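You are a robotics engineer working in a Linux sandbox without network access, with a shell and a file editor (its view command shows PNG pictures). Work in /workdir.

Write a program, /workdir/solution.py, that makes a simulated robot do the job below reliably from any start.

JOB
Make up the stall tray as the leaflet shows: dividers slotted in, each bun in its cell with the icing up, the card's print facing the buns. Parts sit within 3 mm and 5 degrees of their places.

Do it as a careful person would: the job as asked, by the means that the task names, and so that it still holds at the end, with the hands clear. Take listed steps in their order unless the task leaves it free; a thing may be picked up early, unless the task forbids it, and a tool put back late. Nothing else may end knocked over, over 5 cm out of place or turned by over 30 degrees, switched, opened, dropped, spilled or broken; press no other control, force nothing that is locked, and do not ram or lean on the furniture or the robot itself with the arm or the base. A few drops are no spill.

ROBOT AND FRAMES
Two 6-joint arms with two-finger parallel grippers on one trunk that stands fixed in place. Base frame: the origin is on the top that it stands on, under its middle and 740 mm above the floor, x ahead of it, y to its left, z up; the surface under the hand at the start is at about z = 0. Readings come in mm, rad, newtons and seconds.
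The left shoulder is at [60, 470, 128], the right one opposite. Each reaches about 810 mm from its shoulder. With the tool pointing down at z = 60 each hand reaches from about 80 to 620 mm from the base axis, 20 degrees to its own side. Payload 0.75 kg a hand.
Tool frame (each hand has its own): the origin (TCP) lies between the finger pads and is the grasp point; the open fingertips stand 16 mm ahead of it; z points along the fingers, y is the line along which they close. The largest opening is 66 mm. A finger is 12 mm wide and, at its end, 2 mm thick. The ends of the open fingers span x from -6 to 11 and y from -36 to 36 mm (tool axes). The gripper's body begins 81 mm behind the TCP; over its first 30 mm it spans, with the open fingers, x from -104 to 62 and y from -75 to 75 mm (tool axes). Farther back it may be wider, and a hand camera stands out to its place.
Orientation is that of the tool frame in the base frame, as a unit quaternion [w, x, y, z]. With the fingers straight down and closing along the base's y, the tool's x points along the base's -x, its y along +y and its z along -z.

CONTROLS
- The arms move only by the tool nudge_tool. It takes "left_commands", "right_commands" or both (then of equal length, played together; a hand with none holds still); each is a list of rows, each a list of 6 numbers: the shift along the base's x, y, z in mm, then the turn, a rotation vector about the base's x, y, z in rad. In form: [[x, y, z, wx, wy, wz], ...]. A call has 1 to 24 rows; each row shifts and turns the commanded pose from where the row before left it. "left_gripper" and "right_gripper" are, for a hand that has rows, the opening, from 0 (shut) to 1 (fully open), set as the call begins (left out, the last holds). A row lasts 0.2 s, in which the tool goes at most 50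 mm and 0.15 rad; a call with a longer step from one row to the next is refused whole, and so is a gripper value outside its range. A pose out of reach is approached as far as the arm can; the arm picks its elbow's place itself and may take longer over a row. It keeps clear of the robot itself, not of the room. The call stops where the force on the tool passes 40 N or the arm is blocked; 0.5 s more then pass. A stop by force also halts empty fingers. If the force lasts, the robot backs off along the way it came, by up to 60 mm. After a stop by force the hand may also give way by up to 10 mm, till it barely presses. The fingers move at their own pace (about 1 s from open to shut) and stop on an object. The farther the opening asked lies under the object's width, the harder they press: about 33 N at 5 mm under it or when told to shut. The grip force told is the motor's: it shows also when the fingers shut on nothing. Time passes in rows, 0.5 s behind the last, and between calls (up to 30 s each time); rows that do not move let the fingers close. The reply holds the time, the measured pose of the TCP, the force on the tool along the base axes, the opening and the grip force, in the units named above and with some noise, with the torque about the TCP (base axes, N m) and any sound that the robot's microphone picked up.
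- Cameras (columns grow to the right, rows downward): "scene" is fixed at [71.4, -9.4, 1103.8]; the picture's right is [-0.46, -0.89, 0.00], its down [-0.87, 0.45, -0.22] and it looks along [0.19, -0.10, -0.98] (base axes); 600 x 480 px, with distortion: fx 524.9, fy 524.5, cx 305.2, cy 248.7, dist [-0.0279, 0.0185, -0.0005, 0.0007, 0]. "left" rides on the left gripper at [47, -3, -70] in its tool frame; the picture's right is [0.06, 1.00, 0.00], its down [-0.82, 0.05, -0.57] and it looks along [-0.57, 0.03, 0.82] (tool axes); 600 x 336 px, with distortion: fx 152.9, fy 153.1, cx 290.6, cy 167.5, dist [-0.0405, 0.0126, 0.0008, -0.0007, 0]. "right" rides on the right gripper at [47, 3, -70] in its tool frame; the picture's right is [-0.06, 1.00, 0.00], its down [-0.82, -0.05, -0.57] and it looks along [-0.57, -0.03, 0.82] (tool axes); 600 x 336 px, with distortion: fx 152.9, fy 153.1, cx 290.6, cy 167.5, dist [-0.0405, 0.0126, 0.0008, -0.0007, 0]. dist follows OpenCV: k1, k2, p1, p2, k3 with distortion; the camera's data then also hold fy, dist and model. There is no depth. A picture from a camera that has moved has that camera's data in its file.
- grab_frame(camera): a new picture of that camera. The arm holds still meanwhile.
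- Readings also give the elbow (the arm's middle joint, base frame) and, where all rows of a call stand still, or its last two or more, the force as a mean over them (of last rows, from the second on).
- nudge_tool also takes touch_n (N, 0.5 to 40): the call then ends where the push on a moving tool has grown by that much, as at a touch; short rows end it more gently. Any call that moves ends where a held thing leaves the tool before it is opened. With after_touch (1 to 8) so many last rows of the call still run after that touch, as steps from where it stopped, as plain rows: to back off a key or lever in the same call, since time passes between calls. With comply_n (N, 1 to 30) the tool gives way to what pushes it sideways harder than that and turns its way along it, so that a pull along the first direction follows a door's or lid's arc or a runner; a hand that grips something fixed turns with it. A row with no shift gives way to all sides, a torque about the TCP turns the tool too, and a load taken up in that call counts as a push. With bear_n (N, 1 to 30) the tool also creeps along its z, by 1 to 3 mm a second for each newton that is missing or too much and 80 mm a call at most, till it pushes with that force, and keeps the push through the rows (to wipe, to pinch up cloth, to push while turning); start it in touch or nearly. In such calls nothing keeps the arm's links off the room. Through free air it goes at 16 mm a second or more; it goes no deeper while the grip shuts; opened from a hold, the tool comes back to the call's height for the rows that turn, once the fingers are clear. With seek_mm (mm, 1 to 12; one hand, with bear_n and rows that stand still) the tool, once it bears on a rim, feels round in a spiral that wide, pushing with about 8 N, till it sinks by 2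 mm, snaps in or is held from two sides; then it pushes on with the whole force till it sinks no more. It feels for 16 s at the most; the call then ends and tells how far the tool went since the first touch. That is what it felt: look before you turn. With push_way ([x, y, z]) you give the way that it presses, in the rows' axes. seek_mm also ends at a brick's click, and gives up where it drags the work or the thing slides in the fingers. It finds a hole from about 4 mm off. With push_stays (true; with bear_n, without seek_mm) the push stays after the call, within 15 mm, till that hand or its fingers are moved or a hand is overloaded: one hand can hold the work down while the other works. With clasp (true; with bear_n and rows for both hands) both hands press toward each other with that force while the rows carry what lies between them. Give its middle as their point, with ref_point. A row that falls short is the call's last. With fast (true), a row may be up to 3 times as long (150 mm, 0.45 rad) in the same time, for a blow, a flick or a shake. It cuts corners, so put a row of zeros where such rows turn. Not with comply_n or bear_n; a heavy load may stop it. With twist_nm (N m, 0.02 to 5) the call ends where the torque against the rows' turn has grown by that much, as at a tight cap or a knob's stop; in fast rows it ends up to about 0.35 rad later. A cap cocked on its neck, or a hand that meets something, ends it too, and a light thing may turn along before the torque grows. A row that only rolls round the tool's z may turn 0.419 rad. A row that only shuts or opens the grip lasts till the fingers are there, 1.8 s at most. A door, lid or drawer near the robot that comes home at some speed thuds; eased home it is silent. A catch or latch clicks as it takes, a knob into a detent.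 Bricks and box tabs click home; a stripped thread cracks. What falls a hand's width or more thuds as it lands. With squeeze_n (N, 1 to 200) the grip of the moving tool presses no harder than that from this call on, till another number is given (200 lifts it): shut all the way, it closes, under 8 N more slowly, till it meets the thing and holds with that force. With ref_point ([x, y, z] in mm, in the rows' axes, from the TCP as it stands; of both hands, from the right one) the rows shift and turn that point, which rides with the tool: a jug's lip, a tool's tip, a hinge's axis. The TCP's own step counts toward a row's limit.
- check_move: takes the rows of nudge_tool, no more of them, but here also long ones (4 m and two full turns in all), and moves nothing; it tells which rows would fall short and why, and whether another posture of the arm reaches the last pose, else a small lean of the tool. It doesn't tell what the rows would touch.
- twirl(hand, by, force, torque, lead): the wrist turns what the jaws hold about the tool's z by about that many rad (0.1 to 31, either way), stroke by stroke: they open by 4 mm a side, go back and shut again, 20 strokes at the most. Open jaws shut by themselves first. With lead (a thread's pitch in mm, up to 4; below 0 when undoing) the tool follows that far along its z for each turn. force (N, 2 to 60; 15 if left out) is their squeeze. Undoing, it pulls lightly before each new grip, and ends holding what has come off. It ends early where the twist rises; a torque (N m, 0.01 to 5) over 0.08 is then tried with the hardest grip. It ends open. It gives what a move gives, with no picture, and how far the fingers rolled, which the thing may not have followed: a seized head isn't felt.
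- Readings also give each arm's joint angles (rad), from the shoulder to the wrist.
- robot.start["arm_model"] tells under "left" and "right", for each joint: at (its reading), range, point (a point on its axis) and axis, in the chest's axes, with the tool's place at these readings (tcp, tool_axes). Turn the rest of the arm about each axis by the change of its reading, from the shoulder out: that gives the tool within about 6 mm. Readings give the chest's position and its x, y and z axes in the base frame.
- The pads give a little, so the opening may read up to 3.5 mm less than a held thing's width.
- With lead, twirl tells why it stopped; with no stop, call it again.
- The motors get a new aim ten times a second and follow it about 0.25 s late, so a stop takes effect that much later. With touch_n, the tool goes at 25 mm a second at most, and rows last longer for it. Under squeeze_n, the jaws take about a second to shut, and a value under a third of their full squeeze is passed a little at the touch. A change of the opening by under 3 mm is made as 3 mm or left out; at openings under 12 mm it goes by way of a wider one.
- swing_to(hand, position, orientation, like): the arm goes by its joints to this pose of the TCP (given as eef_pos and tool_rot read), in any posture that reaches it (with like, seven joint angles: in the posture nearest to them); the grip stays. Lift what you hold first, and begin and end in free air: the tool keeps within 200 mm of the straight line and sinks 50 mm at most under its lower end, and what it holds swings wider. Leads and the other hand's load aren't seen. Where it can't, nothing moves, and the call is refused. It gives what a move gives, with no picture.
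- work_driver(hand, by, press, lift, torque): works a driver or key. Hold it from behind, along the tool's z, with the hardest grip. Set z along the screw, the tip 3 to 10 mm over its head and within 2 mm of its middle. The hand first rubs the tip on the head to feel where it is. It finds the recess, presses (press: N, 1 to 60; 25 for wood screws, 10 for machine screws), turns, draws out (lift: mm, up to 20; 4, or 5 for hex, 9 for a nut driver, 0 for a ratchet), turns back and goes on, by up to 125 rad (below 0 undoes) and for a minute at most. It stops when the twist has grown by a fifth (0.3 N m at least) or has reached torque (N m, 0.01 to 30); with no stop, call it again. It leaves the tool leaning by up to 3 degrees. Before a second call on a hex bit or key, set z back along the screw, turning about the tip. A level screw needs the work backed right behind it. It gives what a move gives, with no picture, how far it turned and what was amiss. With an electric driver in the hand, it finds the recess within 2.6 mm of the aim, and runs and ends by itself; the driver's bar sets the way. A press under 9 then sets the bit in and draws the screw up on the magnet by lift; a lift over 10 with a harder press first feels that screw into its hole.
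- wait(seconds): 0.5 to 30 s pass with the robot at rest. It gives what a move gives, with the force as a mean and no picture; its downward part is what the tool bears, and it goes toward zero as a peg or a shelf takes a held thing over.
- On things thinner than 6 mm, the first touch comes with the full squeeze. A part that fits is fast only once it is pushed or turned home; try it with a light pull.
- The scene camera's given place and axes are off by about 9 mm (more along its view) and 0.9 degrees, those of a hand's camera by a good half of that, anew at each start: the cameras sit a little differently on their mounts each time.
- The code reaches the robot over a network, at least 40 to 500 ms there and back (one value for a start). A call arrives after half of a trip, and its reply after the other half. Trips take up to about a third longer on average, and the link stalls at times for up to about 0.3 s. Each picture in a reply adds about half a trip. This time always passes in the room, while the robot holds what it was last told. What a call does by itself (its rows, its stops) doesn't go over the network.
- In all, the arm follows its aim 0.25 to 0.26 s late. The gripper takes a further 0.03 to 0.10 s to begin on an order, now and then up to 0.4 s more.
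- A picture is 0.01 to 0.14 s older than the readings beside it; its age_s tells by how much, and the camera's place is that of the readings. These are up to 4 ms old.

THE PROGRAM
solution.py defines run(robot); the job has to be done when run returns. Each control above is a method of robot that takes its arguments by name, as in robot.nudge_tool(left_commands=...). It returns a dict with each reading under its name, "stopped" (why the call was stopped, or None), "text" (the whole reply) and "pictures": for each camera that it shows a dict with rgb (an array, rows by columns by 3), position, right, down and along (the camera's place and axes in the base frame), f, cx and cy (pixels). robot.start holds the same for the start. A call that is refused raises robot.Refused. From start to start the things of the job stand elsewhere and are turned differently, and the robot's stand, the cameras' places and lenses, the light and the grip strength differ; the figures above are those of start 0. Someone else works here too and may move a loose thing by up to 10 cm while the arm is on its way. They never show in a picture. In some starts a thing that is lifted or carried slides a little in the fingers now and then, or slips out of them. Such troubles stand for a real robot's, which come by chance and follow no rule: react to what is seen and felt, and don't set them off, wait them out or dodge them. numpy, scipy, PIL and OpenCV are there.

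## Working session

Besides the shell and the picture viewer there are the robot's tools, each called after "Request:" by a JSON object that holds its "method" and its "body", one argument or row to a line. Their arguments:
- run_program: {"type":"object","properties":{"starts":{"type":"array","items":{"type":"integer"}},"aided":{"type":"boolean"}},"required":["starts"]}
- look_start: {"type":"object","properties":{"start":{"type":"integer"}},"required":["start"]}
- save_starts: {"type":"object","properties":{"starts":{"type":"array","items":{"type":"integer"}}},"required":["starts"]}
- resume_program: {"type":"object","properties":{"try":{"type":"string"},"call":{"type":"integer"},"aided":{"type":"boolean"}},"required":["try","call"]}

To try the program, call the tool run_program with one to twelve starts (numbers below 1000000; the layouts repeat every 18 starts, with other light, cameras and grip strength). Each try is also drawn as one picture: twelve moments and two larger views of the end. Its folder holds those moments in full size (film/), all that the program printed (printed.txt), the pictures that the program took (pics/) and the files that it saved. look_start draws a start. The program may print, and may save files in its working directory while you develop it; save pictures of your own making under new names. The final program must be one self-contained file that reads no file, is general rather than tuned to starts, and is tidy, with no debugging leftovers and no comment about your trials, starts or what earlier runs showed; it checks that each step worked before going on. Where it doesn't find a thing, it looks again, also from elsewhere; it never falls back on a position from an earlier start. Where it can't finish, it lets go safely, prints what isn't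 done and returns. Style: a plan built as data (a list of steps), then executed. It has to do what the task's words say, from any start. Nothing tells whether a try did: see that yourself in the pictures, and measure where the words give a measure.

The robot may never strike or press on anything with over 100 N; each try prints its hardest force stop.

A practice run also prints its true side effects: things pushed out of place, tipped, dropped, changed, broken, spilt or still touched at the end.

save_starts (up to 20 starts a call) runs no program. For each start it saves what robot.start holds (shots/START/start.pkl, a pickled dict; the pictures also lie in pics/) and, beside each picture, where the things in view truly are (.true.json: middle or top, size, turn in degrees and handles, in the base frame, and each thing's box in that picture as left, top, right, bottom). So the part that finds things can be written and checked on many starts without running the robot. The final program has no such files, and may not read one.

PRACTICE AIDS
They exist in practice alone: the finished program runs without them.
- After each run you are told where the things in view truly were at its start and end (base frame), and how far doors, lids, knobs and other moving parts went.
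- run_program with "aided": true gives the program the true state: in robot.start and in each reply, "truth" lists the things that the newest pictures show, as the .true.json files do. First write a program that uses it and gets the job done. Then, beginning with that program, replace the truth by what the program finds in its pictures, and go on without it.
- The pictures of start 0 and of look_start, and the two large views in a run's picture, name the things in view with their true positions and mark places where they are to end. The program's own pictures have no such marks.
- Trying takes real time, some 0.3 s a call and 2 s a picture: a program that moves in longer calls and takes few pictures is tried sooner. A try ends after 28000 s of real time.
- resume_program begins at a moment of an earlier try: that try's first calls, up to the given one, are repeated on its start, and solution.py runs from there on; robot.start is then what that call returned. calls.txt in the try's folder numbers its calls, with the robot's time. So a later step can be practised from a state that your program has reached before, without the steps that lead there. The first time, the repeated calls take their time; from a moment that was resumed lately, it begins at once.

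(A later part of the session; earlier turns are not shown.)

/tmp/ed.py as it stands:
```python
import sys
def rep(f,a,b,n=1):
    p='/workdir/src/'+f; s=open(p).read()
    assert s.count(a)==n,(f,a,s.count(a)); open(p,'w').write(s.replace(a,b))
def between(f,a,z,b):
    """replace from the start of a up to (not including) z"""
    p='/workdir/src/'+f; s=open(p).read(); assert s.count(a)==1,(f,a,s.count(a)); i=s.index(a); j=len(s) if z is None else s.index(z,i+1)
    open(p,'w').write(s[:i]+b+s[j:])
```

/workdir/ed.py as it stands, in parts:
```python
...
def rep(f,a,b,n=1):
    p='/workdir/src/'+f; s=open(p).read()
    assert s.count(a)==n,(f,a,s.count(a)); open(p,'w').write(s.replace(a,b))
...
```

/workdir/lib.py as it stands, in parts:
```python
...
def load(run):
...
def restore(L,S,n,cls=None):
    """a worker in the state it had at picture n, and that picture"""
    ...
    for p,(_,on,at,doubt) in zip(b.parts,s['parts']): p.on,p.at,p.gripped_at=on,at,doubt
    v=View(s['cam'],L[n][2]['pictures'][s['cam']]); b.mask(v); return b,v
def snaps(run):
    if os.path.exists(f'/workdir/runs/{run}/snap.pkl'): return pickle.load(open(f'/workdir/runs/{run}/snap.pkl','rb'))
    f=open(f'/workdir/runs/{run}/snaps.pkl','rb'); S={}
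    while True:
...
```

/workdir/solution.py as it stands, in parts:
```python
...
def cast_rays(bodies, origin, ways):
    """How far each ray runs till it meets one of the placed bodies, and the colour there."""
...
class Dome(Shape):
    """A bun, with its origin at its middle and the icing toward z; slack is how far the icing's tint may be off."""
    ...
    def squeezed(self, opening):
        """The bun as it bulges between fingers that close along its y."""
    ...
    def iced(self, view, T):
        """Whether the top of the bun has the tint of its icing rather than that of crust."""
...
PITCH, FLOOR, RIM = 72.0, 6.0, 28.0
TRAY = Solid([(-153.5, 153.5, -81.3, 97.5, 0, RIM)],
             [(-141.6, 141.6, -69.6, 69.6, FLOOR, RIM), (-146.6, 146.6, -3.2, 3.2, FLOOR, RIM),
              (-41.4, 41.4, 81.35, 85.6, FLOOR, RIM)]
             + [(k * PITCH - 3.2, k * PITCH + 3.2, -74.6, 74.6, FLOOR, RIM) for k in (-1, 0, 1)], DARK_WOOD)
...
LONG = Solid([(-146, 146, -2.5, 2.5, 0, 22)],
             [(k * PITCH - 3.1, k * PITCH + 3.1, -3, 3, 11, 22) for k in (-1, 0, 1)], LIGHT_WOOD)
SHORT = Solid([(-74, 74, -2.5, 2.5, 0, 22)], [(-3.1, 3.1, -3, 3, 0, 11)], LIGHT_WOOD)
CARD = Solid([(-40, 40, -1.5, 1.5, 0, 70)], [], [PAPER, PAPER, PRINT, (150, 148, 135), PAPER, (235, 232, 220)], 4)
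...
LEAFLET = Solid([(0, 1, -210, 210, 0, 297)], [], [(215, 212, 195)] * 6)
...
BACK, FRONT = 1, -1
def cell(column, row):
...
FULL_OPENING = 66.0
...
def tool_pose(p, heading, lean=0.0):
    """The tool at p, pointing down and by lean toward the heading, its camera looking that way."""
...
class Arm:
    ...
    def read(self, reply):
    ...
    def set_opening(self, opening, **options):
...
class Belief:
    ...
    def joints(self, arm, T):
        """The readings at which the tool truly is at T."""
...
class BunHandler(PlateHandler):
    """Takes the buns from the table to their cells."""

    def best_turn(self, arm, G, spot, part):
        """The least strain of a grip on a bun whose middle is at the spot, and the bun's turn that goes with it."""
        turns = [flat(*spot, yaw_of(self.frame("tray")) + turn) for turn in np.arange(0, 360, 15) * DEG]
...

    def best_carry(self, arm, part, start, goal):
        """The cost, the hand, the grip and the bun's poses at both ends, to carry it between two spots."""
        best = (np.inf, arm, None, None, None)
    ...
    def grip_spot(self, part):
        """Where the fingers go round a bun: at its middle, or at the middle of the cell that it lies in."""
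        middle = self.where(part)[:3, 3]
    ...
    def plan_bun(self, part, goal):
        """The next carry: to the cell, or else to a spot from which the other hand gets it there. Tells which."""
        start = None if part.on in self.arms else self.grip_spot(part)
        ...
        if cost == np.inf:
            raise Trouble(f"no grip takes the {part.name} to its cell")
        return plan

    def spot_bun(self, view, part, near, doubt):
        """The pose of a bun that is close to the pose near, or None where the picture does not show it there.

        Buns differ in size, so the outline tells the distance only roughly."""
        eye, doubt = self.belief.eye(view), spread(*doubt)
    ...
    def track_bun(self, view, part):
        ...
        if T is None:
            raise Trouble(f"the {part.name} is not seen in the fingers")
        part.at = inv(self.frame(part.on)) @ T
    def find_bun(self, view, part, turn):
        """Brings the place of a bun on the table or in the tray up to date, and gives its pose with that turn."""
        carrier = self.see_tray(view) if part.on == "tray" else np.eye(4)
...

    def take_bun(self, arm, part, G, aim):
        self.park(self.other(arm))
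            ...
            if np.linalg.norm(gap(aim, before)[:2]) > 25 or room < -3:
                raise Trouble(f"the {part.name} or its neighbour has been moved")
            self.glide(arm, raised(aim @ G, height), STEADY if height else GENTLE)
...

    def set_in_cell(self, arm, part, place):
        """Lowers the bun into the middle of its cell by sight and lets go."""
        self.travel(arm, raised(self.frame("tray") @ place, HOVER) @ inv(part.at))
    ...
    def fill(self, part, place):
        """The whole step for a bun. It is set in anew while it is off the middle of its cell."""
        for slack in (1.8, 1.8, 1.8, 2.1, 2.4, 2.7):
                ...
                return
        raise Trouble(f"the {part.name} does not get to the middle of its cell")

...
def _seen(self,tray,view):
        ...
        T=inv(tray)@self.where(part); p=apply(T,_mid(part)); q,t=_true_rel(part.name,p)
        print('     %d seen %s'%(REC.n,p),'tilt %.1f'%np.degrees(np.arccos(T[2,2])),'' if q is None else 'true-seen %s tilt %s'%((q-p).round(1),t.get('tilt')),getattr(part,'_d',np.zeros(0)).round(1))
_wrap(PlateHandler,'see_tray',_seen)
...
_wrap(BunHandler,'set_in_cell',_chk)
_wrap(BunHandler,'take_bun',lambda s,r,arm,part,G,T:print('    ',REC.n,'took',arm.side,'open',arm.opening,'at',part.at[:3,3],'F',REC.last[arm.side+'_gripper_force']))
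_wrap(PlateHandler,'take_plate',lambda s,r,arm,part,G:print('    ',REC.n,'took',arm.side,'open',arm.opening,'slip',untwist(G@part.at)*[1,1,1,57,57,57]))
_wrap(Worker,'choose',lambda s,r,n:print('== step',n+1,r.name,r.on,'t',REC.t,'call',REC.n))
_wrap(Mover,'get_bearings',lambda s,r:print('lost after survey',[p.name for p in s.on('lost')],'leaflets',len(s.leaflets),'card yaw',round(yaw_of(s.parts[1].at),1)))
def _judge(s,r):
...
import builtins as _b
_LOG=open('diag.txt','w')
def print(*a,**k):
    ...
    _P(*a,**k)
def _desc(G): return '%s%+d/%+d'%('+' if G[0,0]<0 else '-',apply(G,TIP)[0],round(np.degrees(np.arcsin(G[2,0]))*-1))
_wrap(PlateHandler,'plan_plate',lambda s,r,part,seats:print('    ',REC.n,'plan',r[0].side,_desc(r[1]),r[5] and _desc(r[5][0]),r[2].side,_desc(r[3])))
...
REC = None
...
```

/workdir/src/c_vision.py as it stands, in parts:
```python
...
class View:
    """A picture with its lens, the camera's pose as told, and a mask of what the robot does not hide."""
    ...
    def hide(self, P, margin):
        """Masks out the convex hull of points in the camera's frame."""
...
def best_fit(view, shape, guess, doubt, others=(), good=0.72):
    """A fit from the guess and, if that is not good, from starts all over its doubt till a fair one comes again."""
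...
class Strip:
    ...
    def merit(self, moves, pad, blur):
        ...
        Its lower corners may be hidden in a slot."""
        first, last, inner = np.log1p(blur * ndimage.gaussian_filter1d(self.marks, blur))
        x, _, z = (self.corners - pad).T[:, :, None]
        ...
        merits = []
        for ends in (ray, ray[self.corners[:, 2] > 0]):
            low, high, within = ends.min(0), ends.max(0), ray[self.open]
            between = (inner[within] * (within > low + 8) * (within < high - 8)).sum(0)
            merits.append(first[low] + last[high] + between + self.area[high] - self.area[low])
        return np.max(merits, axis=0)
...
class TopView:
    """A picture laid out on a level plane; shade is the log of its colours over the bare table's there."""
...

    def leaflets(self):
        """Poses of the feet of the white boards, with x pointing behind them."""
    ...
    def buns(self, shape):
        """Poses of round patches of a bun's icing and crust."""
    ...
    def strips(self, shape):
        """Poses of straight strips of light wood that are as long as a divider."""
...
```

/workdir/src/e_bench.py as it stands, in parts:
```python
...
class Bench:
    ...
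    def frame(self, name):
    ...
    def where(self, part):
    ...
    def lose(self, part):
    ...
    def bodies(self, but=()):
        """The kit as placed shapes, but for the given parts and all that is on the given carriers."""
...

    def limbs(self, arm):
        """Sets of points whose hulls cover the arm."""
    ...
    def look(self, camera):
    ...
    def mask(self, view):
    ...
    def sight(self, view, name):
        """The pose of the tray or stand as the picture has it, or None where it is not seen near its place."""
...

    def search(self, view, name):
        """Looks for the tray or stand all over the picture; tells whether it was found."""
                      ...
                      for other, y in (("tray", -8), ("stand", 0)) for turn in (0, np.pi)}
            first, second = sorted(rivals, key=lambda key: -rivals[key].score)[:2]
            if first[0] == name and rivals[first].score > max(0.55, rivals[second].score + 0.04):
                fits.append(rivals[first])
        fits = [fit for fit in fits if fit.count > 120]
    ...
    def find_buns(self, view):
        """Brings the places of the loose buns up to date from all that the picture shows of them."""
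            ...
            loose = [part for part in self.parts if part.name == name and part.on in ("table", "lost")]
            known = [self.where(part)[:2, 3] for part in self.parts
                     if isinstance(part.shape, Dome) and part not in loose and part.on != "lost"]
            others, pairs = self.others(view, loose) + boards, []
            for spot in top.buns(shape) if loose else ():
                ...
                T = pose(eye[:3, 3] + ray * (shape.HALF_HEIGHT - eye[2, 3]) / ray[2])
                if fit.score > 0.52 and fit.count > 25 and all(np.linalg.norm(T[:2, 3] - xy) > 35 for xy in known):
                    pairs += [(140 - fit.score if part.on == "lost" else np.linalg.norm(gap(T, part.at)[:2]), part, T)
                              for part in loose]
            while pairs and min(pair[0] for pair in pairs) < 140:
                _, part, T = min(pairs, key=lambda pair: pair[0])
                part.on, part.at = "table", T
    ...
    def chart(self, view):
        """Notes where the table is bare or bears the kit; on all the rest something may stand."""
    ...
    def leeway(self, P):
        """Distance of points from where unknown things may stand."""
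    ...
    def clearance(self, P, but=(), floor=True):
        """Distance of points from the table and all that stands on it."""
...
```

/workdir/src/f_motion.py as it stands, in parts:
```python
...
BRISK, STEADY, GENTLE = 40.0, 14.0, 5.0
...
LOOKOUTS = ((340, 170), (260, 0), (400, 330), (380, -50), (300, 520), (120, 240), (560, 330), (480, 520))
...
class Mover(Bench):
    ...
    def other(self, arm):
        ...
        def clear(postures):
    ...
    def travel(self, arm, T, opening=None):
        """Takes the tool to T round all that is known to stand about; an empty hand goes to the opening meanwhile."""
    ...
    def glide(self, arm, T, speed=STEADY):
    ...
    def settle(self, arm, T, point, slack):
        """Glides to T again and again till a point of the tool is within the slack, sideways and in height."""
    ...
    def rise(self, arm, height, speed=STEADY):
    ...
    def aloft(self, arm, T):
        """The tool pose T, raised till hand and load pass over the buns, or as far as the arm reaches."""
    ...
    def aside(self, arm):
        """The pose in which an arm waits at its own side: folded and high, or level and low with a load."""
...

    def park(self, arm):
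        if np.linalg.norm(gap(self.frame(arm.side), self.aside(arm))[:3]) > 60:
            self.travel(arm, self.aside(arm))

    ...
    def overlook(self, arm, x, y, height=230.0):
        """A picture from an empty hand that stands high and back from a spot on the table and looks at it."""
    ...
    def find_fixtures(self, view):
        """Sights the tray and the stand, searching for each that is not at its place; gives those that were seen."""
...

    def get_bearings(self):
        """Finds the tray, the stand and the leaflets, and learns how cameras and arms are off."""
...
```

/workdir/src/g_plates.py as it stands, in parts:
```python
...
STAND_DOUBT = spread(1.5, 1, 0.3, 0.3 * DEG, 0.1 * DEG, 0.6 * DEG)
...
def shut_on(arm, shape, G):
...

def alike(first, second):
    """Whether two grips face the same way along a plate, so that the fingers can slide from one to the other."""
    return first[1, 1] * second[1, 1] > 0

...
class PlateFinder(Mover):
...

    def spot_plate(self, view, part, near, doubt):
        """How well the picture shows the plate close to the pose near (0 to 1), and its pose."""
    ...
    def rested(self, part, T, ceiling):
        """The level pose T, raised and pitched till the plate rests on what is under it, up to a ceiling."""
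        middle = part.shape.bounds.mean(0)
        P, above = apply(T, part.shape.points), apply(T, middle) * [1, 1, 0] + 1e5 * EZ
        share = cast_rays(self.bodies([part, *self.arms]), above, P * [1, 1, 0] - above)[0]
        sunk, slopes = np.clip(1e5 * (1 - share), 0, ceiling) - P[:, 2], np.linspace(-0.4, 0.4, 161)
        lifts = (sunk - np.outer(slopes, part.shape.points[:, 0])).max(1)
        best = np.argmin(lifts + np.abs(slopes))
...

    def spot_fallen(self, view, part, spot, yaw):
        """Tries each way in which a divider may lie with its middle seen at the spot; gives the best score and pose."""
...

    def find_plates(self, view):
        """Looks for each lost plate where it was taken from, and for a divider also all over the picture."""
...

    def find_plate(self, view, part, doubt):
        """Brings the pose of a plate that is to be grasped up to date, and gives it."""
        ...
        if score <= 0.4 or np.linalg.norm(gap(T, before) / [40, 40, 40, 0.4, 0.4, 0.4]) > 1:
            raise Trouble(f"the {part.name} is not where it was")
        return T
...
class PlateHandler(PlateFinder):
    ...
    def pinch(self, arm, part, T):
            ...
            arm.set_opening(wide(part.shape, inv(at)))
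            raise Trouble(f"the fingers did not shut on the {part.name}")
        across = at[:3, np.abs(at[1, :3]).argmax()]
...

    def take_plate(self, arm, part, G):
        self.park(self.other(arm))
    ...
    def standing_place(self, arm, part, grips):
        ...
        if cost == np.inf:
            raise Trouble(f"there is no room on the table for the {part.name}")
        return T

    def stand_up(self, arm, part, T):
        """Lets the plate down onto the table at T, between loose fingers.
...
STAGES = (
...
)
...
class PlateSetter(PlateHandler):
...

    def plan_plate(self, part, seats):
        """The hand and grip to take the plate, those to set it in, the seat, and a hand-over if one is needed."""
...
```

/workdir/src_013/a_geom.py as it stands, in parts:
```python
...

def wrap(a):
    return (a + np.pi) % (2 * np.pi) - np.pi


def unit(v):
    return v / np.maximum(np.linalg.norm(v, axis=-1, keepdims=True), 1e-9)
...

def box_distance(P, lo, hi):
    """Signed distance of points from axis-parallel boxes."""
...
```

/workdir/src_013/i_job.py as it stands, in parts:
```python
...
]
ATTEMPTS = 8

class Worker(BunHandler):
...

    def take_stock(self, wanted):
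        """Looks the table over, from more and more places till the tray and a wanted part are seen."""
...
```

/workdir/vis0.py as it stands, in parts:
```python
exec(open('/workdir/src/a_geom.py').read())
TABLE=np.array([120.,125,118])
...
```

```bash
cd /workdir && cat > e1.py <<'EOF'
from ed import *
rep('a_geom.py','''def box_distance(''','''def first(option):
    return option[0]


def box_distance(''')
rep('c_vision.py','first, last, inner = np.log1p','begins, ends, inner = np.log1p')
rep('c_vision.py','''        for ends in (ray, ray[self.corners[:, 2] > 0]):
            low, high, within = ends.min(0), ends.max(0), ray[self.open]
            between = (inner[within] * (within > low + 8) * (within < high - 8)).sum(0)
            merits.append(first[low] + last[high] + between''','''        for shown in (ray, ray[self.corners[:, 2] > 0]):
            low, high, others = shown.min(0), shown.max(0), ray[self.open]
            between = (inner[others] * (others > low + 8) * (others < high - 8)).sum(0)
            merits.append(begins[low] + ends[high] + between''')
rep('e_bench.py','''            first, second = sorted(rivals, key=lambda key: -rivals[key].score)[:2]
            if first[0] == name and rivals[first].score > max(0.55, rivals[second].score + 0.04):
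                fits.append(rivals[first])''','''            best, second = sorted(rivals, key=lambda key: -rivals[key].score)[:2]
            if best[0] == name and rivals[best].score > max(0.55, rivals[second].score + 0.04):
                fits.append(rivals[best])''')
rep('e_bench.py','''    def search(self''','''    def see(self, view, name):
        T = self.sight(view, name)
        if T is None:
            raise Trouble(f"the {name} is not where it was")
        return T

    def search(self''')
rep('e_bench.py','''    def limbs(self''','''    def ground(self, P, but):
        """The height of the table or the kit under each of the points."""
        above = P.mean(0) * [1, 1, 0] + 1e5 * EZ
        return np.maximum(1e5 * (1 - cast_rays(self.bodies([*but, *self.arms]), above, P * [1, 1, 0] - above)[0]), 0)

    def limbs(self''')
rep('e_bench.py','''                if fit.score > 0.52 and fit.count > 25 and all(np.linalg.norm(T[:2, 3] - xy) > 35 for xy in known):
''','''                if fit.score > 0.52 and fit.count > 25 and not self.ground(T[None, :3, 3], loose).any():
''')
rep('e_bench.py','''            known = [self.where(part)[:2, 3] for part in self.parts
                     if isinstance(part.shape, Dome) and part not in loose and part.on != "lost"]
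''','''            known = [self.where(part)[:2, 3] for part in self.parts
                     if isinstance(part.shape, Dome) and part not in loose and part.on != "lost"]
''')
rep('e_bench.py','''                if fit.score > 0.52 and fit.count > 25 and not self.ground(T[None, :3, 3], loose).any():
''','''                alone = all(np.linalg.norm(T[:2, 3] - xy) > 35 for xy in known)
                if fit.score > 0.52 and fit.count > 25 and alone and self.ground(T[None, :3, 3], loose)[0] == 0:
''')
rep('e_bench.py','''            while pairs and min(pair[0] for pair in pairs) < 140:
                _, part, T = min(pairs, key=lambda pair: pair[0])''','''            while pairs and min(map(first, pairs)) < 140:
                _, part, T = min(pairs, key=first)''')
rep('g_plates.py','''        middle = part.shape.bounds.mean(0)
        P, above = apply(T, part.shape.points), apply(T, middle) * [1, 1, 0] + 1e5 * EZ
        share = cast_rays(self.bodies([part, *self.arms]), above, P * [1, 1, 0] - above)[0]
        sunk, slopes = np.clip(1e5 * (1 - share), 0, ceiling) - P[:, 2], np.linspace(-0.4, 0.4, 161)
''','''        middle, P = part.shape.bounds.mean(0), apply(T, part.shape.points)
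        sunk, slopes = np.minimum(self.ground(P, [part]), ceiling) - P[:, 2], np.linspace(-0.4, 0.4, 161)
''')
rep('g_plates.py','''def alike(first, second):''','''def alike(one, other):''')
rep('g_plates.py','''first[1, 1] * second[1, 1] > 0''','''one[1, 1] * other[1, 1] > 0''')
rep('f_motion.py','''    def park(self, arm):
        if np.linalg.norm(gap(self.frame(arm.side), self.aside(arm))[:3]) > 60:
            self.travel''','''    def parked(self, arm):
        return np.linalg.norm(gap(self.frame(arm.side), self.aside(arm))[:3]) < 60

    def park(self, arm):
        if not self.parked(arm):
            self.travel''')
EOF
python3 e1.py
cat > src/h_buns.py <<'EOF'


# ---------------------------------------------------------------- buns

BUN_SQUEEZE, BUN_OPENING = 4.0, 64.0
BUN_HOLD = np.array([3.0, 0.0, 7.0])
BUN_GRIPS = [(2 * abs(lean), tool_pose((0, 0, 0), 0, lean) @ pose(-BUN_HOLD))
             for lean in np.array([0, 10, 20, 30, 40, -10, -20]) * DEG]
HOVER = 58.0


class BunHandler(PlateSetter):
    """Takes the buns from the table to their cells."""

    def best_turn(self, arm, G, spot, part):
        """The least strain of a grip on a bun whose middle is at the spot, and the bun's turn that goes with it."""
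        turns = [flat(*spot, yaw_of(self.frame("tray")) + turn) for turn in np.arange(0, 360, 15) * DEG]
        return min(((self.strain(arm, T @ G, BUN_OPENING - 2, [part], HOVER), T) for T in turns), key=first)

    def best_carry(self, arm, part, start, goal):
        """The cost, the hand, the grip and the bun's poses at both ends, to carry it between two spots."""
        best = (np.inf, arm, None, None, None)
        for cost, G in BUN_GRIPS:
            if cost + 1 < best[0]:
                setting, there = self.best_turn(arm, G, goal, part)
                taking, here = self.best_turn(arm, G, start, part) if setting < np.inf else (0, None)
                best = min(best, (cost + taking + setting, arm, G, here, there), key=first)
        return best

    def free_spots(self, part, near):
        """Spots on the bare table with room for the bun, those first that lie best for all the points near."""
        spots = np.array(list(itertools.product(range(110, 480, 15), range(-400, 401, 15), [Dome.HALF_HEIGHT])))
        room = np.minimum(self.clearance(spots, [part, *self.arms], floor=False), self.leeway(spots))
        far = np.linalg.norm(spots[:, None] - near, axis=-1).max(1)
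        order, chosen = np.argsort(far - 3 * np.minimum(room, 70)), []
        for spot in spots[order[room[order] > 42]]:
            if len(chosen) < 8 and all(np.linalg.norm(spot - other) > 50 for other in chosen):
                chosen.append(spot)
        return chosen

    def grip_spot(self, part):
        """Where the fingers go round a bun: at its middle, or at the middle of the cell that it lies in."""
        middle = self.where(part)[:3, 3]
        cells = apply(self.frame("tray"), [cell(column, row)[:3, 3] for column in range(4) for row in (BACK, FRONT)])
        return next((spot for spot in cells if part.on == "tray" and np.linalg.norm(spot - middle) < 9), middle)

    def plan_bun(self, part, goal):
        """The next carry: to the cell, or else to a spot from which the other hand gets it there. Tells which."""
        start = self.grip_spot(part)
        options = [(*self.best_carry(arm, part, start, goal), True) for arm in self.arms.values()]
        for spot in self.free_spots(part, [arm.shoulder for arm in self.arms.values()]):
            if min(map(first, options)) < 7:
                break
            for arm in self.arms.values():
                cost, *carry = self.best_carry(arm, part, start, spot)
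                if cost < np.inf:
                    options.append((cost + 2 + self.best_carry(self.other(arm), part, spot, goal)[0], *carry, False))
        cost, *plan = min(options, key=first)
        if cost == np.inf:
            raise Trouble(f"no grip takes the {part.name} to its cell")
        return plan

    def spot_bun(self, view, part, near, doubt):
        """The pose of a bun that is close to the pose near, or None where the picture does not show it there.

        Buns differ in size, so the outline tells the distance only roughly."""
        eye, doubt = self.belief.eye(view), spread(*doubt)
        shape = part.shape.squeezed(self.arms[part.on].opening) if part.on in self.arms else part.shape
        others = self.others(view, [part]) if part.on == "table" else None
        fit = best_fit(view, shape, inv(eye) @ near, spread(2, 2, 1, 0.001, 0.001, 0.001), others, good=0.55)
        if fit.score < 0.4 or fit.count < 25 or not shape.iced(view, fit.T):
            return None
        miss, ray = untwist(inv(near) @ eye @ fit.T)[:3], inv(fit.T)[:3, 3]
        return near @ pose(doubt @ np.linalg.solve(doubt + 0.1 * np.eye(3) + np.outer(ray, ray) * 0.02 ** 2, miss))

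    def track_bun(self, view, part):
        """Brings the pose of a bun in the fingers up to date; it may have slid down between them."""
        before = self.where(part)
        T = self.spot_bun(view, part, before, (1.5, 0.5, 1))
        if T is None or np.linalg.norm(gap(T, before)[:3]) > 2.5:
            T = self.spot_bun(view, part, raised(before, -8 * (T is None)), (3, 0.5, 6))
        if T is None or not shut_on(self.arms[part.on], part.shape, inv(part.at)):
            raise Trouble(f"the {part.name} is not seen in the fingers")
        part.at = inv(self.frame(part.on)) @ T

    def find_bun(self, view, part, turn):
        """Brings the place of a bun on the table or in the tray up to date, and gives its pose with that turn."""
        carrier = self.see(view, "tray") if part.on == "tray" else np.eye(4)
        near, perched = pose(apply(carrier, part.at[:3, 3]), turn), part.at[2, 3] > FLOOR + Dome.HALF_HEIGHT + 2
        T = self.spot_bun(view, part, near, (4, 4, 4 if perched else 0.3 if part.on == "tray" else 1))
        if T is None:
            self.lose(part)
            raise Trouble(f"the {part.name} is not where it was")
        part.at = inv(carrier) @ T
        return T

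    def find_dropped_bun(self, view, part):
        """Looks for a lost bun on the tray and the stand, near where it was last known: in a cell, or perched."""
        base, options = part.shape.skin[part.shape.skin[:, 2] < -17], []
        for height in (25, 35, 45):
            for spot in TopView(view, self.belief.eye(view), height + 9).buns(part.shape):
                under = self.ground(apply(spot, base), [part])
                rests = abs(Dome.HALF_HEIGHT + (under.max() + under.mean()) / 2 - height) < 5.5
                if rests and np.linalg.norm(gap(spot, part.at)[:2]) < 120:
                    T = self.spot_bun(view, part, raised(spot, height), (4, 4, 4))
                    options += [] if T is None else [(abs(T[2, 3] - height), raised(T, height - T[2, 3]))]
        if options:
            T = min(options, key=first)[1]
            part.on = "tray" if TRAY.distance(apply(inv(self.frame("tray")), [T[:3, 3]]))[0] < 30 else "table"
            part.at = inv(self.frame(part.on)) @ T

    def take_bun(self, arm, part, G, aim):
        self.park(self.other(arm))
        self.travel(arm, raised(aim @ G, HOVER), FULL_OPENING if part.on == "table" else BUN_OPENING)
        for height in (32, 0):
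            view, before = self.look(arm.side), aim
            if height:
                self.find_buns(view)
            T = self.find_bun(view, part, aim[:3, :3])
            aim = moved(T, self.grip_spot(part) - self.where(part)[:3, 3])
            room = self.room(arm, [self.belief.joints(arm, aim @ G)], BUN_OPENING - 4, (), [part])[0]
            if np.linalg.norm(gap(aim, before)[:2]) > 25 or room < -3:
                raise Trouble(f"the {part.name} or its neighbour has been moved")
            self.glide(arm, raised(aim @ G, height), STEADY if height else GENTLE)
        arm.set_opening(0, squeeze_n=BUN_SQUEEZE)
        if not shut_on(arm, part.shape, G):
            arm.set_opening(BUN_OPENING)
            raise Trouble(f"the fingers did not shut on the {part.name}")
        at = inv(self.frame(arm.side)) @ T
        part.on, part.at = arm.side, moved(at, -EY * at[1, 3])
        self.rise(arm, 45)
        self.track_bun(self.look(arm.side), part)

    def release_bun(self, arm, part, carrier, at):
        arm.set_opening(BUN_OPENING)
        part.on, part.at = carrier, at
        self.rise(arm, 38, GENTLE)

    def set_down(self, arm, part, T):
        """Sets the bun on the table at T; where it does not show in the fingers, it is let go a little higher."""
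        self.travel(arm, raised(T, 45) @ inv(part.at))
        try:
            self.track_bun(self.look(arm.side), part)
        except Trouble:
            part.at = inv(self.frame(arm.side)) @ raised(self.where(part), -8)
        self.glide(arm, T @ inv(part.at), GENTLE)
        self.release_bun(arm, part, "table", T)

    def put_aside(self, arm, part):
        """Sets the bun that the hand holds on a free spot of the table."""
        options = [self.best_turn(arm, inv(part.at), spot, part)
                   for spot in self.free_spots(part, [self.where(part)[:3, 3], arm.shoulder])]
        strain, T = min(options, key=first, default=(np.inf, None))
        if strain == np.inf:
            raise Trouble(f"there is no room on the table for the {part.name}")
        self.set_down(arm, part, T)

    def set_in_cell(self, arm, part, place):
        """Lowers the bun into the middle of its cell by sight and lets go."""
        self.travel(arm, raised(self.frame("tray") @ place, HOVER) @ inv(part.at))
        for height, slack in ((12, (3, 4)), (1.5, (0.8, 1.5)), (1.5, (0.8, 1.5))):
            view = self.look(arm.side)
            self.track_bun(view, part)
            self.settle(arm, raised(self.see(view, "tray") @ place, height) @ inv(part.at), part.at[:3, 3], slack)
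        self.release_bun(arm, part, "tray", place)
        self.find_bun(self.look(arm.side), part, self.where(part)[:3, :3])

    def fill(self, part, place):
        """The whole step for a bun. It is set in anew while it is off the middle of its cell."""
        if part.on in self.arms:
            self.put_aside(self.arms[part.on], part)
        for slack in (1.6, 1.8, 1.8, 2.1, 2.4, 2.7):
            arm, G, here, there, direct = self.plan_bun(part, (self.frame("tray") @ place)[:3, 3])
            turn = rot(EZ * (yaw_of(there) - yaw_of(self.frame("tray"))))
            self.take_bun(arm, part, G, here)
            if not direct:
                self.set_down(arm, part, there)
                continue
            self.set_in_cell(arm, part, pose(place[:3, 3], turn))
            if np.linalg.norm(gap(part.at, place)[:2]) < slack:
                return
        raise Trouble(f"the {part.name} does not get to the middle of its cell")
EOF
python3 - <<'EOF'
import sys; sys.path.insert(0,'/workdir')
from ed import *
between('i_job.py','ATTEMPTS = 8',None,'''ATTEMPTS = 7


class Worker(BunHandler):
    """Works through the plan, and takes stock and tries again where a step did not work."""

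    def __init__(self, robot):
        super().__init__(robot)
        self.chosen, self.done = {}, set()

    def choose(self, number):
        """The part for a step: the one it has begun with, else the nearest of its kind that is not spoken for."""
        def distance(part):
            return np.inf if part.on == "lost" else np.linalg.norm(gap(self.where(part), goal)[:2])

        name, goal = PLAN[number][1], self.frame("tray") @ PLAN[number][2]
        if number not in self.chosen:
            free = [part for part in self.parts if part.name == name and part not in self.chosen.values()]
            self.chosen[number] = min(free, key=distance)
        return self.chosen[number]

    def get_clear(self):
        """Notes what the hands no longer hold, draws the empty ones back and raises them all out of the work."""
        for part in self.parts:
            if part.on in self.arms and not shut_on(self.arms[part.on], part.shape, inv(part.at)):
                self.lose(part)
        for arm in sorted(self.arms.values(), key=lambda arm: len(self.on(arm.side))):
            back = self.frame(arm.side) @ pose(-35 * EZ)
            if not self.on(arm.side) and not self.parked(arm) and within(self.belief.joints(arm, back)):
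                self.glide(arm, back, GENTLE)
            self.glide(arm, self.aloft(arm, self.frame(arm.side)), GENTLE)
            self.park(arm)

    def survey(self, near):
        """Pictures of the table from more and more places, those first that are closest to the spot near."""
        yield self.look("scene")
        for arm in sorted(self.arms.values(), key=lambda arm: np.linalg.norm(arm.shoulder[:2] - near)):
            spots = [near, *np.multiply(LOOKOUTS, (1, np.sign(arm.shoulder[1])))] if not self.on(arm.side) else []
            for spot in sorted(spots, key=lambda spot: np.linalg.norm(spot - near)):
                yield self.overlook(arm, *spot)
            self.park(arm)

    def take_stock(self, part):
        """Looks the table over till the tray and the part, or what that stands on, are seen."""
        self.get_clear()
        seen = {"table", *self.arms}
        for view in self.survey((self.frame("tray") if part.at is None else self.where(part))[:2, 3]):
            seen |= self.find_fixtures(view)
            self.find_buns(view)
            if part.on == "lost" and part.at is not None and view.camera != "scene":
                (self.find_dropped_bun if isinstance(part.shape, Dome) else self.find_dropped_plate)(view, part)
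            self.chart(view)
            if {"tray", part.on} <= seen:
                return
        raise Trouble(f"the {part.name if 'tray' in seen else 'tray'} is not found")

    def carry_out(self, number):
        (action, _, place), part = PLAN[number], self.choose(number)
        for attempt in range(ATTEMPTS):
            try:
                if attempt or part.on == "lost":
                    self.take_stock(part)
                getattr(self, action)(part, place)
                return self.done.add(number)
            except (Trouble, self.robot.Refused) as trouble:
                print(f"step {number + 1}: {trouble}")
        raise Trouble(f"step {number + 1} did not work")

    def review(self):
        """Looks into the filled tray, and closer where a bun is in doubt; one that is off its place is set anew."""
        def in_place(view, part, place):
            goal = self.see(view, "tray") @ place
            T = self.spot_bun(view, part, goal, (4, 4, 0.3))
            return T is not None and np.linalg.norm(gap(T, goal)[:2]) < 3.5

        def look_at(T, height):
            arm = min(self.arms.values(), key=lambda arm: np.linalg.norm(arm.shoulder - T[:3, 3]))
            self.park(self.other(arm))
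            return self.overlook(arm, *T[:2, 3], height)

        whole = look_at(self.frame("tray"), 170)
        doubted = [number for number, (action, _, place) in enumerate(PLAN)
                   if action == "fill" and not in_place(whole, self.chosen[number], place)]
        for number in doubted:
            part, place = self.chosen[number], PLAN[number][2]
            if not in_place(look_at(self.where(part), 130), part, place):
                self.done.remove(number)
                self.carry_out(number)

    def finish(self):
        """Puts down on the table what the hands still hold, and takes them clear."""
        self.get_clear()
        for arm in self.arms.values():
            for part in self.on(arm.side):
                if isinstance(part.shape, Dome):
                    self.put_aside(arm, part)
                else:
                    self.stand_up(arm, part, self.standing_place(arm, part, [inv(part.gripped_at)]))
                self.get_clear()


def run(robot):
    worker = Worker(robot)
    try:
        worker.get_bearings()
        for number in range(len(PLAN)):
            worker.carry_out(number)
        worker.review()
    except (Trouble, robot.Refused) as trouble:
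        print("stopped:", trouble)
    try:
        worker.finish()
    except (Trouble, robot.Refused) as trouble:
        print("stopped:", trouble)
    left = [f"{name} (step {number + 1})" for number, (_, name, _) in enumerate(PLAN) if number not in worker.done]
    print("not done: " + ", ".join(left) if left else "the tray is made up")
''')
between('g_plates.py','    def find_plates(self','    def find_plate(self','''    def find_dropped_plate(self, view, part):
        """Looks for a lost plate where it was taken from, and for a divider also all over the picture."""
        (carrier, at), eye = part.home, self.belief.eye(view)
        options = [(*self.spot_plate(view, part, self.frame(carrier) @ at, STAND_DOUBT), carrier)]
        if part.shape is not CARD:
            for shape, T in [(LEAFLET, T) for T in self.leaflets] + self.bodies(self.arms)[len(self.found):]:
                view.hide(apply(inv(eye) @ T, box_points(shape.bounds.T, 30)), 1)
            spots = TopView(view, eye, 15).strips(part.shape)
            self.mask(view)
            options += [(*self.spot_fallen(view, part, raised(T, 15)[:3, 3], yaw_of(T)), "table") for T in spots]
        score, T, on = max(options, key=lambda option: option[0] + 0.03 * (option[2] != "table"))
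        if score > 0.55:
            part.on, part.at = on, inv(self.frame(on)) @ T

''')
EOF
cat > dev_diag.py <<'EOF'


# ======== dev diagnostics (truth is only printed, never used)
def _things():
    t=getattr(REC,'truth',None)
    if isinstance(t,dict): t=t.get('things',t)
    return t or []
def _true_tray():
    for t in _things():
        if 'tray' in t['name']: return flat(*t['centre'][:2],0,t['yaw']*DEG)@flat(0,-8)
def _true_rel(name,near):
    Tt=_true_tray()
    c=[(apply(inv(Tt),t['centre']),t) for t in _things() if name in t['name'] and 'stand' not in t['name']] if Tt is not None else []
    return min(c,key=lambda c:np.linalg.norm(c[0]-near)) if c else (None,None)
def _mid(part): return part.shape.bounds.mean(0)
def _wrap(cls,name,after):
    f=getattr(cls,name)
    def g(self,*a,**k):
        r=f(self,*a,**k); after(self,r,*a,**k); return r
    setattr(cls,name,g)
def _seen(self,tray,view,name):
    for part in self.on(view.camera) if name=='tray' else ():
        T=inv(tray)@self.where(part); p=apply(T,_mid(part)); q,t=_true_rel(part.name,p)
        print('     %d seen %s'%(REC.n,p),'tilt %.1f'%np.degrees(np.arccos(min(T[2,2],1))),'' if q is None else 'true-seen %s tilt %s'%((q-p).round(1),t.get('tilt')),getattr(part,'_d',np.zeros(0)).round(1))
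_wrap(Bench,'see',_seen)
_sw=PlateSetter.sway
def _sway(s,arm,part,goal,stage,size):
    a=s.stance(part,goal); _sw(s,arm,part,goal,stage,size); print('    ',REC.n,'stage',STAGES.index(stage),a.round(1),'->',s.stance(part,goal).round(1))
PlateSetter.sway=_sway
_wrap(PlateFinder,'track',lambda s,r,view,part,doubt:setattr(part,'_d',untwist(inv(part.gripped_at)@part.at)[[0,2,4]]*[1,1,57]))
_wrap(Strip,'slide',lambda s,r,pad,g:print('    ',REC.n,'slide',r*[1,1,57]))
_wrap(Mover,'settle',lambda s,r,arm,T,p,slack:print('    ',REC.n,'settle',(apply(s.frame(arm.side),p)-apply(T,p)).round(1)) if slack[0]<1 else 0)
import sys as _sys, pickle as _pk
_SNAP=open('snaps.pkl','wb')
def _snap(s,v,camera):
    _pk.dump((REC.n,dict(x=s.belief.x,P=s.belief.P,found=s.found,leaflets=s.leaflets,arms={k:(a.q,a.opening,a.mount) for k,a in s.arms.items()},
        parts=[(p.name,p.on,p.at,p.gripped_at) for p in s.parts],more=[(p.home,p.slid) for p in s.parts],charted=np.packbits(s.charted),cam=camera,caller=_sys._getframe(2).f_code.co_name,truth=_things())),_SNAP); _SNAP.flush()
_wrap(Bench,'look',_snap)
def _spot(s,T,view,part,near,doubt):
    if T is None: print('    ',REC.n,'spot',part.name,None); return
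    if part.on in s.arms:
        if doubt[2]>1: print('    ',REC.n,'bun slid',gap(T,near)[:3])
        return
    print('    ',REC.n,'spot',part.name,part.on,gap(T,near)[:3])
_wrap(BunHandler,'spot_bun',_spot)
_wrap(PlateFinder,'spot_plate',lambda s,r,view,part,near,doubt:print('    ',REC.n,'spot',part.name,part.on,'%.2f'%r[0],untwist(inv(near)@r[1])*[1,1,1,57,57,57]))
_wrap(PlateFinder,'spot_fallen',lambda s,r,view,part,spot,yaw:print('    ',REC.n,'fallen',part.name,part.on,'%.2f'%r[0],apply(r[1],_mid(part)),'yaw %.0f up %.2f'%(yaw_of(r[1])/DEG,r[1][2,2]),
    [(t['centre'],t['yaw'],t['tilt']) for t in _things() if t['name']==part.name and np.linalg.norm(t['centre']-apply(r[1],_mid(part)))<25]))
def _chk(s,r,arm,part,place):
    q,t=_true_rel(part.name,place[:3,3]); print('    ',REC.n,'check',gap(part.at,place)[:3],'true',None if q is None else q-place[:3,3])
_wrap(BunHandler,'set_in_cell',_chk)
_wrap(BunHandler,'take_bun',lambda s,r,arm,part,G,T:print('    ',REC.n,'took',arm.side,'open',arm.opening,'at',part.at[:3,3],'F',REC.last[arm.side+'_gripper_force']))
_wrap(PlateHandler,'take_plate',lambda s,r,arm,part,G:print('    ',REC.n,'took',arm.side,'open',arm.opening,'slip',untwist(G@part.at)*[1,1,1,57,57,57]))
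_wrap(Worker,'choose',lambda s,r,n:print('== step',n+1,r.name,r.on,'t',REC.t,'call',REC.n))
_wrap(Worker,'take_stock',lambda s,r,part:print('  ==',REC.n,'stock',part.name,part.on,s.where(part)[:3,3]))
_wrap(Mover,'get_bearings',lambda s,r:print('  lost after survey',[p.name for p in s.on('lost')],'leaflets',len(s.leaflets),'card yaw',round(yaw_of(s.parts[1].at),1)))
def _judge(s,r):
    if not _things(): return
    REC.grab_frame(camera='scene'); o=[]; ok=True
    for _,name,place in PLAN:
        m=apply(place,(LONG if 'long' in name else SHORT if 'short' in name else CARD).bounds.mean(0)) if 'bun' not in name else place[:3,3]
        q,t=_true_rel(name,m)
        if q is None: o.append(name[:2]+'?'); continue
        e=np.linalg.norm(q-m); ok&=e<3 and t.get('tilt',0)<5; o.append('%s%.1f'%(name[:2],e)+('/%s'%t['tilt'] if t.get('tilt') else ''))
    print('JUDGE',ok,*o)
_wrap(Worker,'finish',_judge)
import builtins as _b
_LOG=open('diag.txt','w')
def print(*a,**k):
    _b.print(*a,**k,file=_LOG,flush=True)
    if not str(a[0]).startswith(('  ','==')): _b.print(*a,**k)
_P=print
def print(*a,**k):
    if str(a[0]).startswith(('step','stopped')): a=(*a,'@',REC.n)
    _P(*a,**k)
def _desc(G): return '%s%+d/%+d'%('+' if G[0,0]<0 else '-',apply(G,TIP)[0],round(np.degrees(np.arcsin(G[2,0]))*-1))
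_wrap(PlateSetter,'plan_plate',lambda s,r,part,seats:print('    ',REC.n,'plan',r[0].side,_desc(r[1]),r[5] and _desc(r[5][0]),r[2].side,_desc(r[3])))
_wrap(PlateHandler,'regrip',lambda s,r,arm,part,G:print('    ',REC.n,'regrip',arm.side,'at',s.where(part)[:2,3],'open',arm.opening,'slip',untwist(G@part.at)*[1,1,1,57,57,57]))
_wrap(PlateHandler,'stand_up',lambda s,r,arm,part,T:print('    ',REC.n,'stood',gap(part.at,T)*[1,1,1,57,57,57],'tip z',apply(s.frame(arm.side),TIP)[2]))
EOF
python3 - <<'EOF'
s=open('/workdir/lib.py').read()
s=s.replace("""    v=View(s['cam'],L[n]""","""    for p,(home,slid) in zip(b.parts,s.get('more',())): p.home,p.slid=home,slid
    if 'charted' in s:
        b.charted=np.unpackbits(s['charted'])[:b.charted.size].reshape(b.charted.shape)>0
        b.to_clutter=ndimage.distance_transform_edt(~ndimage.binary_opening(~b.charted,np.ones((5,5))))*TopView.STEP
    v=View(s['cam'],L[n]""")
open('/workdir/lib.py','w').write(s)
EOF
./build.sh && python3 -m pyflakes solution.py 2>&1 | head; awk 'length>120{print FILENAME": "FNR}' src/*.py; (python3 t49.py 0 1 2 3 4 5 6 7 8 > o1.txt 2>&1 & python3 t49.py 9 10 11 12 13 14 15 16 17 > o2.txt 2>&1; wait); cat o1.txt o2.txt
```

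```text
2007 solution.py
python3.13: No module named pyflakes
0 6s l++40/+0@180,280  l+-30/+10@110,70  l+-30/+10@110,175  l+-30/+10@215,245  l+-14/+0@215,210
1 6s l++40/+0@495,350  l-+30/+10@495,350  l+-30/+10@110,70  l+-30/+10@110,70  l-+14/+20@145,-35
2 6s l++40/+0@110,175  l+-30/+10@145,140  l+-30/+10@145,140  l+-30/+10@145,140  l+-14/+10@180,105
3 5s l++40/+0@250,105  l+-30/+10@250,70  l+-30/+10@250,35  l+-30/+10@250,35  l+-14/+20@250,140
4 5s l++40/+0@110,210  l+-30/+10@180,175  l+-30/+10@180,175  l+-30/+10@110,70  l+-14/+10@215,140
5 6s l++40/+0@145,245  l+-30/+10@215,245  l+-30/+10@215,245  l+-30/+10@215,245  l+-14/+0@250,210
6 7s l++40/+0>r+-95/+30~++40/+0@215,-280  l+-30/+20@145,70  l+-30/+10@145,70  l+-30/+10@145,70  l--29/-20>r-+29/+40~-+14/+0@355,-315
7 6s l++40/+0@145,0  l+-30/+10@145,0  l+-30/+10@145,0  l+-30/+10@145,0  l+-14/+10@145,0
8 6s l++40/+0@495,350  l-+30/+10@145,70  l-+30/+10@145,70  l++30/+0>r--60/-30~-+30/+10@390,-420  l+-14/+30@530,280
9 6s l++40/+0@215,0  l+-30/+10@215,-35  l+-30/+10@215,-35  l++30/+0>r--60/-30~-+30/+10@215,-35  l+-14/+20@215,-35
10 6s l+-40/+30@250,-105  l++30/+0>r--60/-30~-+30/+10@250,-140  l++30/+0>r--60/-30~-+30/+10@180,-245  l++30/+0>r--60/-30~-+30/+10@180,-245  l--29/-20>r-+29/+40~-+14/+0@215,-245
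11 5s l++40/+0@110,105  l+-30/+10@250,-35  l+-30/+10@250,-35  l+-30/+20@250,-35  l+-14/+20@250,-35
12 5s l++40/+0@145,70  l+-30/+10@145,140  l+-30/+10@180,35  l+-30/+10@215,-70  l+-14/+10@215,-35
13 5s l++40/+0@530,455  l+-30/+20@145,0  l+-30/+10@145,0  l+-30/+10@145,0  l+-14/+0@145,0
14 5s l++40/-10@320,175  l+-30/+10@250,0  l+-30/+20@250,-35  l++30/+0>r--60/-30~-+30/+10@180,-140  l+-14/+40@285,-105
15 5s l++40/+0@145,140  l+-30/+10@110,70  l+-30/+10@110,70  l+-30/+10@110,70  l+-14/+0@390,210
16 5s l++40/+0@110,210  l+-30/+10@215,245  l+-30/+10@180,-105  l+-30/+10@180,-105  l+-14/+10@215,210
17 5s l++40/+0@215,105  l+-30/+10@215,35  l+-30/+10@215,-35  l+-30/+20@215,-105  l+-14/+20@215,-35
```

```bash
cd /workdir && cat > names.py <<'EOF'
import symtable,builtins,sys,ast,re
src=open('/workdir/solution.py').read(); top=symtable.symtable(src,'s','exec')
G={s.get_name() for s in top.get_symbols() if s.is_assigned() or s.is_imported() or s.is_namespace()}; used=set()
def walk(t):
    for s in t.get_symbols():
        if s.is_global() and s.is_referenced():
            used.add(s.get_name())
            if s.get_name() not in G and not hasattr(builtins,s.get_name()): print('undefined',s.get_name(),'in',t.get_name())
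        if t.get_type()=='function' and s.is_local() and not s.is_referenced() and not s.is_parameter() and s.get_name()!='_' and not any(c.lookup(s.get_name()).is_free() for c in t.get_children() if s.get_name() in c.get_identifiers()): print('unused local',s.get_name(),t.get_name())
    for c in t.get_children(): walk(c)
walk(top); print('unused globals',G-used-{'run'})
T=ast.parse(src); defs={n.name for n in ast.walk(T) if isinstance(n,ast.FunctionDef)}
attrs={n.attr for n in ast.walk(T) if isinstance(n,ast.Attribute)}; stores={n.attr for n in ast.walk(T) if isinstance(n,ast.Attribute) and isinstance(n.ctx,ast.Store)}
cls={t.id for c in ast.walk(T) if isinstance(c,ast.ClassDef) for a in c.body if isinstance(a,ast.Assign) for t in ast.walk(a.targets[0]) if isinstance(t,ast.Name)}
print('self attrs undefined',{n.attr for n in ast.walk(T) if isinstance(n,ast.Attribute) and isinstance(n.value,ast.Name) and n.value.id=='self'}-defs-stores-cls)
print('unused defs',{d for d in defs if d not in attrs and d not in used and not d.startswith('__') and len(re.findall(r'\b'+d+r'\b',src))<2})
EOF
python3 names.py
cat > t60.py <<'EOF'
from lib import *
L=load('013_start6'); S=snaps('013_start6')
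for n in sorted(S):
    if n<44: continue
    b,v=restore(L,S,n); part=b.parts[0]
    if v.camera=='scene': continue
    part.on,part.at='lost',flat(147,24); t=time.time(); b.find_dropped_plate(v,part)
    tr=[(x['centre'],x['yaw'],x['tilt']) for x in S[n]['truth'] if x['name']=='long divider']
    print(n,v.camera,b.belief.eye(v)[:3,3].round(),part.on,apply(b.where(part),[0,0,11]),round(yaw_of(b.where(part))/DEG),b.where(part)[2,2].round(2),tr,'%.1fs'%(time.time()-t))
    if n>110: break
EOF
python3 t60.py
```

```text
unused local i _merge
unused local beside __init__
unused local inner finger_points
unused local outer finger_points
unused local when paced
unused local carriers bodies
unused local kind genexpr
unused local back others
unused local spot search
unused local name find_buns
unused local outward route
unused local others spot_fallen
unused local doubt spot_fallen
unused local cost look_aslant
unused local lie standing_place
unused local reach standing_place
unused local here standing_place
unused local hinge stand_up
unused local name choose
unused local whole review
unused globals {'wrap', 'BUN_HOLD'}
self attrs undefined set()
unused defs {'wrap'}
46 right [141.   9. 136.] lost [147.  24.  11.] 0 1.0 [([136.0, 8.0, 54.0], 60.0, 0)] 4.4s
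54 right [ 223. -290.  285.] table [146.32  21.9   11.36] 61 1.0 [([147.0, 24.0, 11.0], 61.0, 0)] 3.0s
56 right [ 190. -155.  285.] table [150.73  21.19  11.89] 61 1.0 [([147.0, 24.0, 11.0], 61.0, 0)] 3.3s
58 right [ 242. -390.  286.] lost [147.  24.  11.] 0 1.0 [([147.0, 24.0, 11.0], 61.0, 0)] 3.8s
60 right [ 276. -110.  283.] table [146.79  27.75  11.49] 61 1.0 [([147.0, 24.0, 11.0], 61.0, 0)] 3.3s
62 right [ 201. -494.  295.] lost [147.  24.  11.] 0 1.0 [([147.0, 24.0, 11.0], 61.0, 0)] 1.1s
64 right [  93. -330.  293.] stand [384.04 211.75   7.76] 6 1.0 [([147.0, 24.0, 11.0], 61.0, 0)] 2.8s
66 right [ 397. -371.  286.] lost [147.  24.  11.] 0 1.0 [([147.0, 24.0, 11.0], 61.0, 0)] 1.4s
68 right [ 314. -494.  286.] lost [147.  24.  11.] 0 1.0 [([147.0, 24.0, 11.0], 61.0, 0)] 1.0s
71 left [220. 295. 284.] table [148.23  28.22  10.38] 61 1.0 [([147.0, 24.0, 11.0], 61.0, 0)] 4.4s
73 left [190. 160. 285.] table [150.95  28.99  10.59] 61 1.0 [([147.0, 24.0, 11.0], 61.0, 0)] 4.5s
75 left [240. 394. 285.] table [148.17  26.92   9.94] 61 1.0 [([147.0, 24.0, 11.0], 61.0, 0)] 4.5s
77 left [276. 114. 283.] table [148.96  25.28  10.43] 61 1.0 [([147.0, 24.0, 11.0], 61.0, 0)] 4.0s
79 left [195. 494. 294.] lost [147.  24.  11.] 0 1.0 [([147.0, 24.0, 11.0], 61.0, 0)] 1.9s
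81 left [ 93. 335. 295.] table [153.23  24.93  11.21] 61 1.0 [([147.0, 24.0, 11.0], 61.0, 0)] 3.5s
83 left [394. 374. 287.] lost [147.  24.  11.] 0 1.0 [([147.0, 24.0, 11.0], 61.0, 0)] 2.5s
85 left [310. 497. 285.] lost [147.  24.  11.] 0 1.0 [([147.0, 24.0, 11.0], 61.0, 0)] 2.6s
91 right [ 222. -290.  285.] table [149.36  26.37  10.45] 61 1.0 [([147.0, 24.0, 11.0], 61.0, 0)] 3.2s
93 right [ 190. -155.  286.] table [150.21  24.35  11.88] 60 1.0 [([147.0, 24.0, 11.0], 61.0, 0)] 3.4s
95 right [ 244. -390.  285.] table [154.66  25.76  15.13] 63 1.0 [([147.0, 24.0, 11.0], 61.0, 0)] 3.9s
97 right [ 276. -111.  284.] table [150.71  24.59  11.27] 61 1.0 [([147.0, 24.0, 11.0], 61.0, 0)] 3.6s
99 right [ 200. -493.  295.] lost [147.  24.  11.] 0 1.0 [([147.0, 24.0, 11.0], 61.0, 0)] 1.2s
101 right [  93. -330.  295.] stand [394.38 207.6    9.63] 7 1.0 [([147.0, 24.0, 11.0], 61.0, 0)] 2.9s
103 right [ 397. -370.  286.] lost [147.  24.  11.] 0 1.0 [([147.0, 24.0, 11.0], 61.0, 0)] 1.4s
105 right [ 316. -495.  285.] lost [147.  24.  11.] 0 1.0 [([147.0, 24.0, 11.0], 61.0, 0)] 1.1s
108 left [219. 295. 286.] table [150.54  24.03  10.71] 61 1.0 [([147.0, 24.0, 11.0], 61.0, 0)] 4.5s
110 left [189. 159. 285.] table [150.48  23.76  10.8 ] 61 1.0 [([147.0, 24.0, 11.0], 61.0, 0)] 4.5s
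112 left [240. 392. 285.] table [150.11  24.75  10.25] 61 1.0 [([147.0, 24.0, 11.0], 61.0, 0)] 4.8s
```

```bash
cd /workdir && python3 - <<'EOF'
from ed import *
rep('a_geom.py','''def wrap(a):
    return (a + np.pi) % (2 * np.pi) - np.pi


''','')
rep('g_plates.py','''        options = [(*self.spot_plate(view, part, self.frame(carrier) @ at, STAND_DOUBT), carrier)]
''','''        score, T = self.spot_plate(view, part, self.frame(carrier) @ at, STAND_DOUBT)
        options = [(score * (np.linalg.norm(gap(T, eye)[:2]) < 260), T, carrier)]
''')
EOF
grep -n "wrap(" t*.py lib.py | grep -v _wrap | head -3; ./build.sh dev dev_diag.py
```

```text
t17.py:17:    print(i,*out,(b.frame('tray')@flat(0,8))[:2,3]-tr['centre'][:2],round(wrap(yaw_of(b.frame('tray'))-tr['yaw']*DEG)/DEG,1),round(wrap(yaw_of(b.frame('stand'))-th['long divider']['yaw']*DEG)/DEG,1),'%.1fs'%(time.time()-t),l and np.subtract(l['centre'][:2],[96,0]),*lf)
2111 solution.py
```

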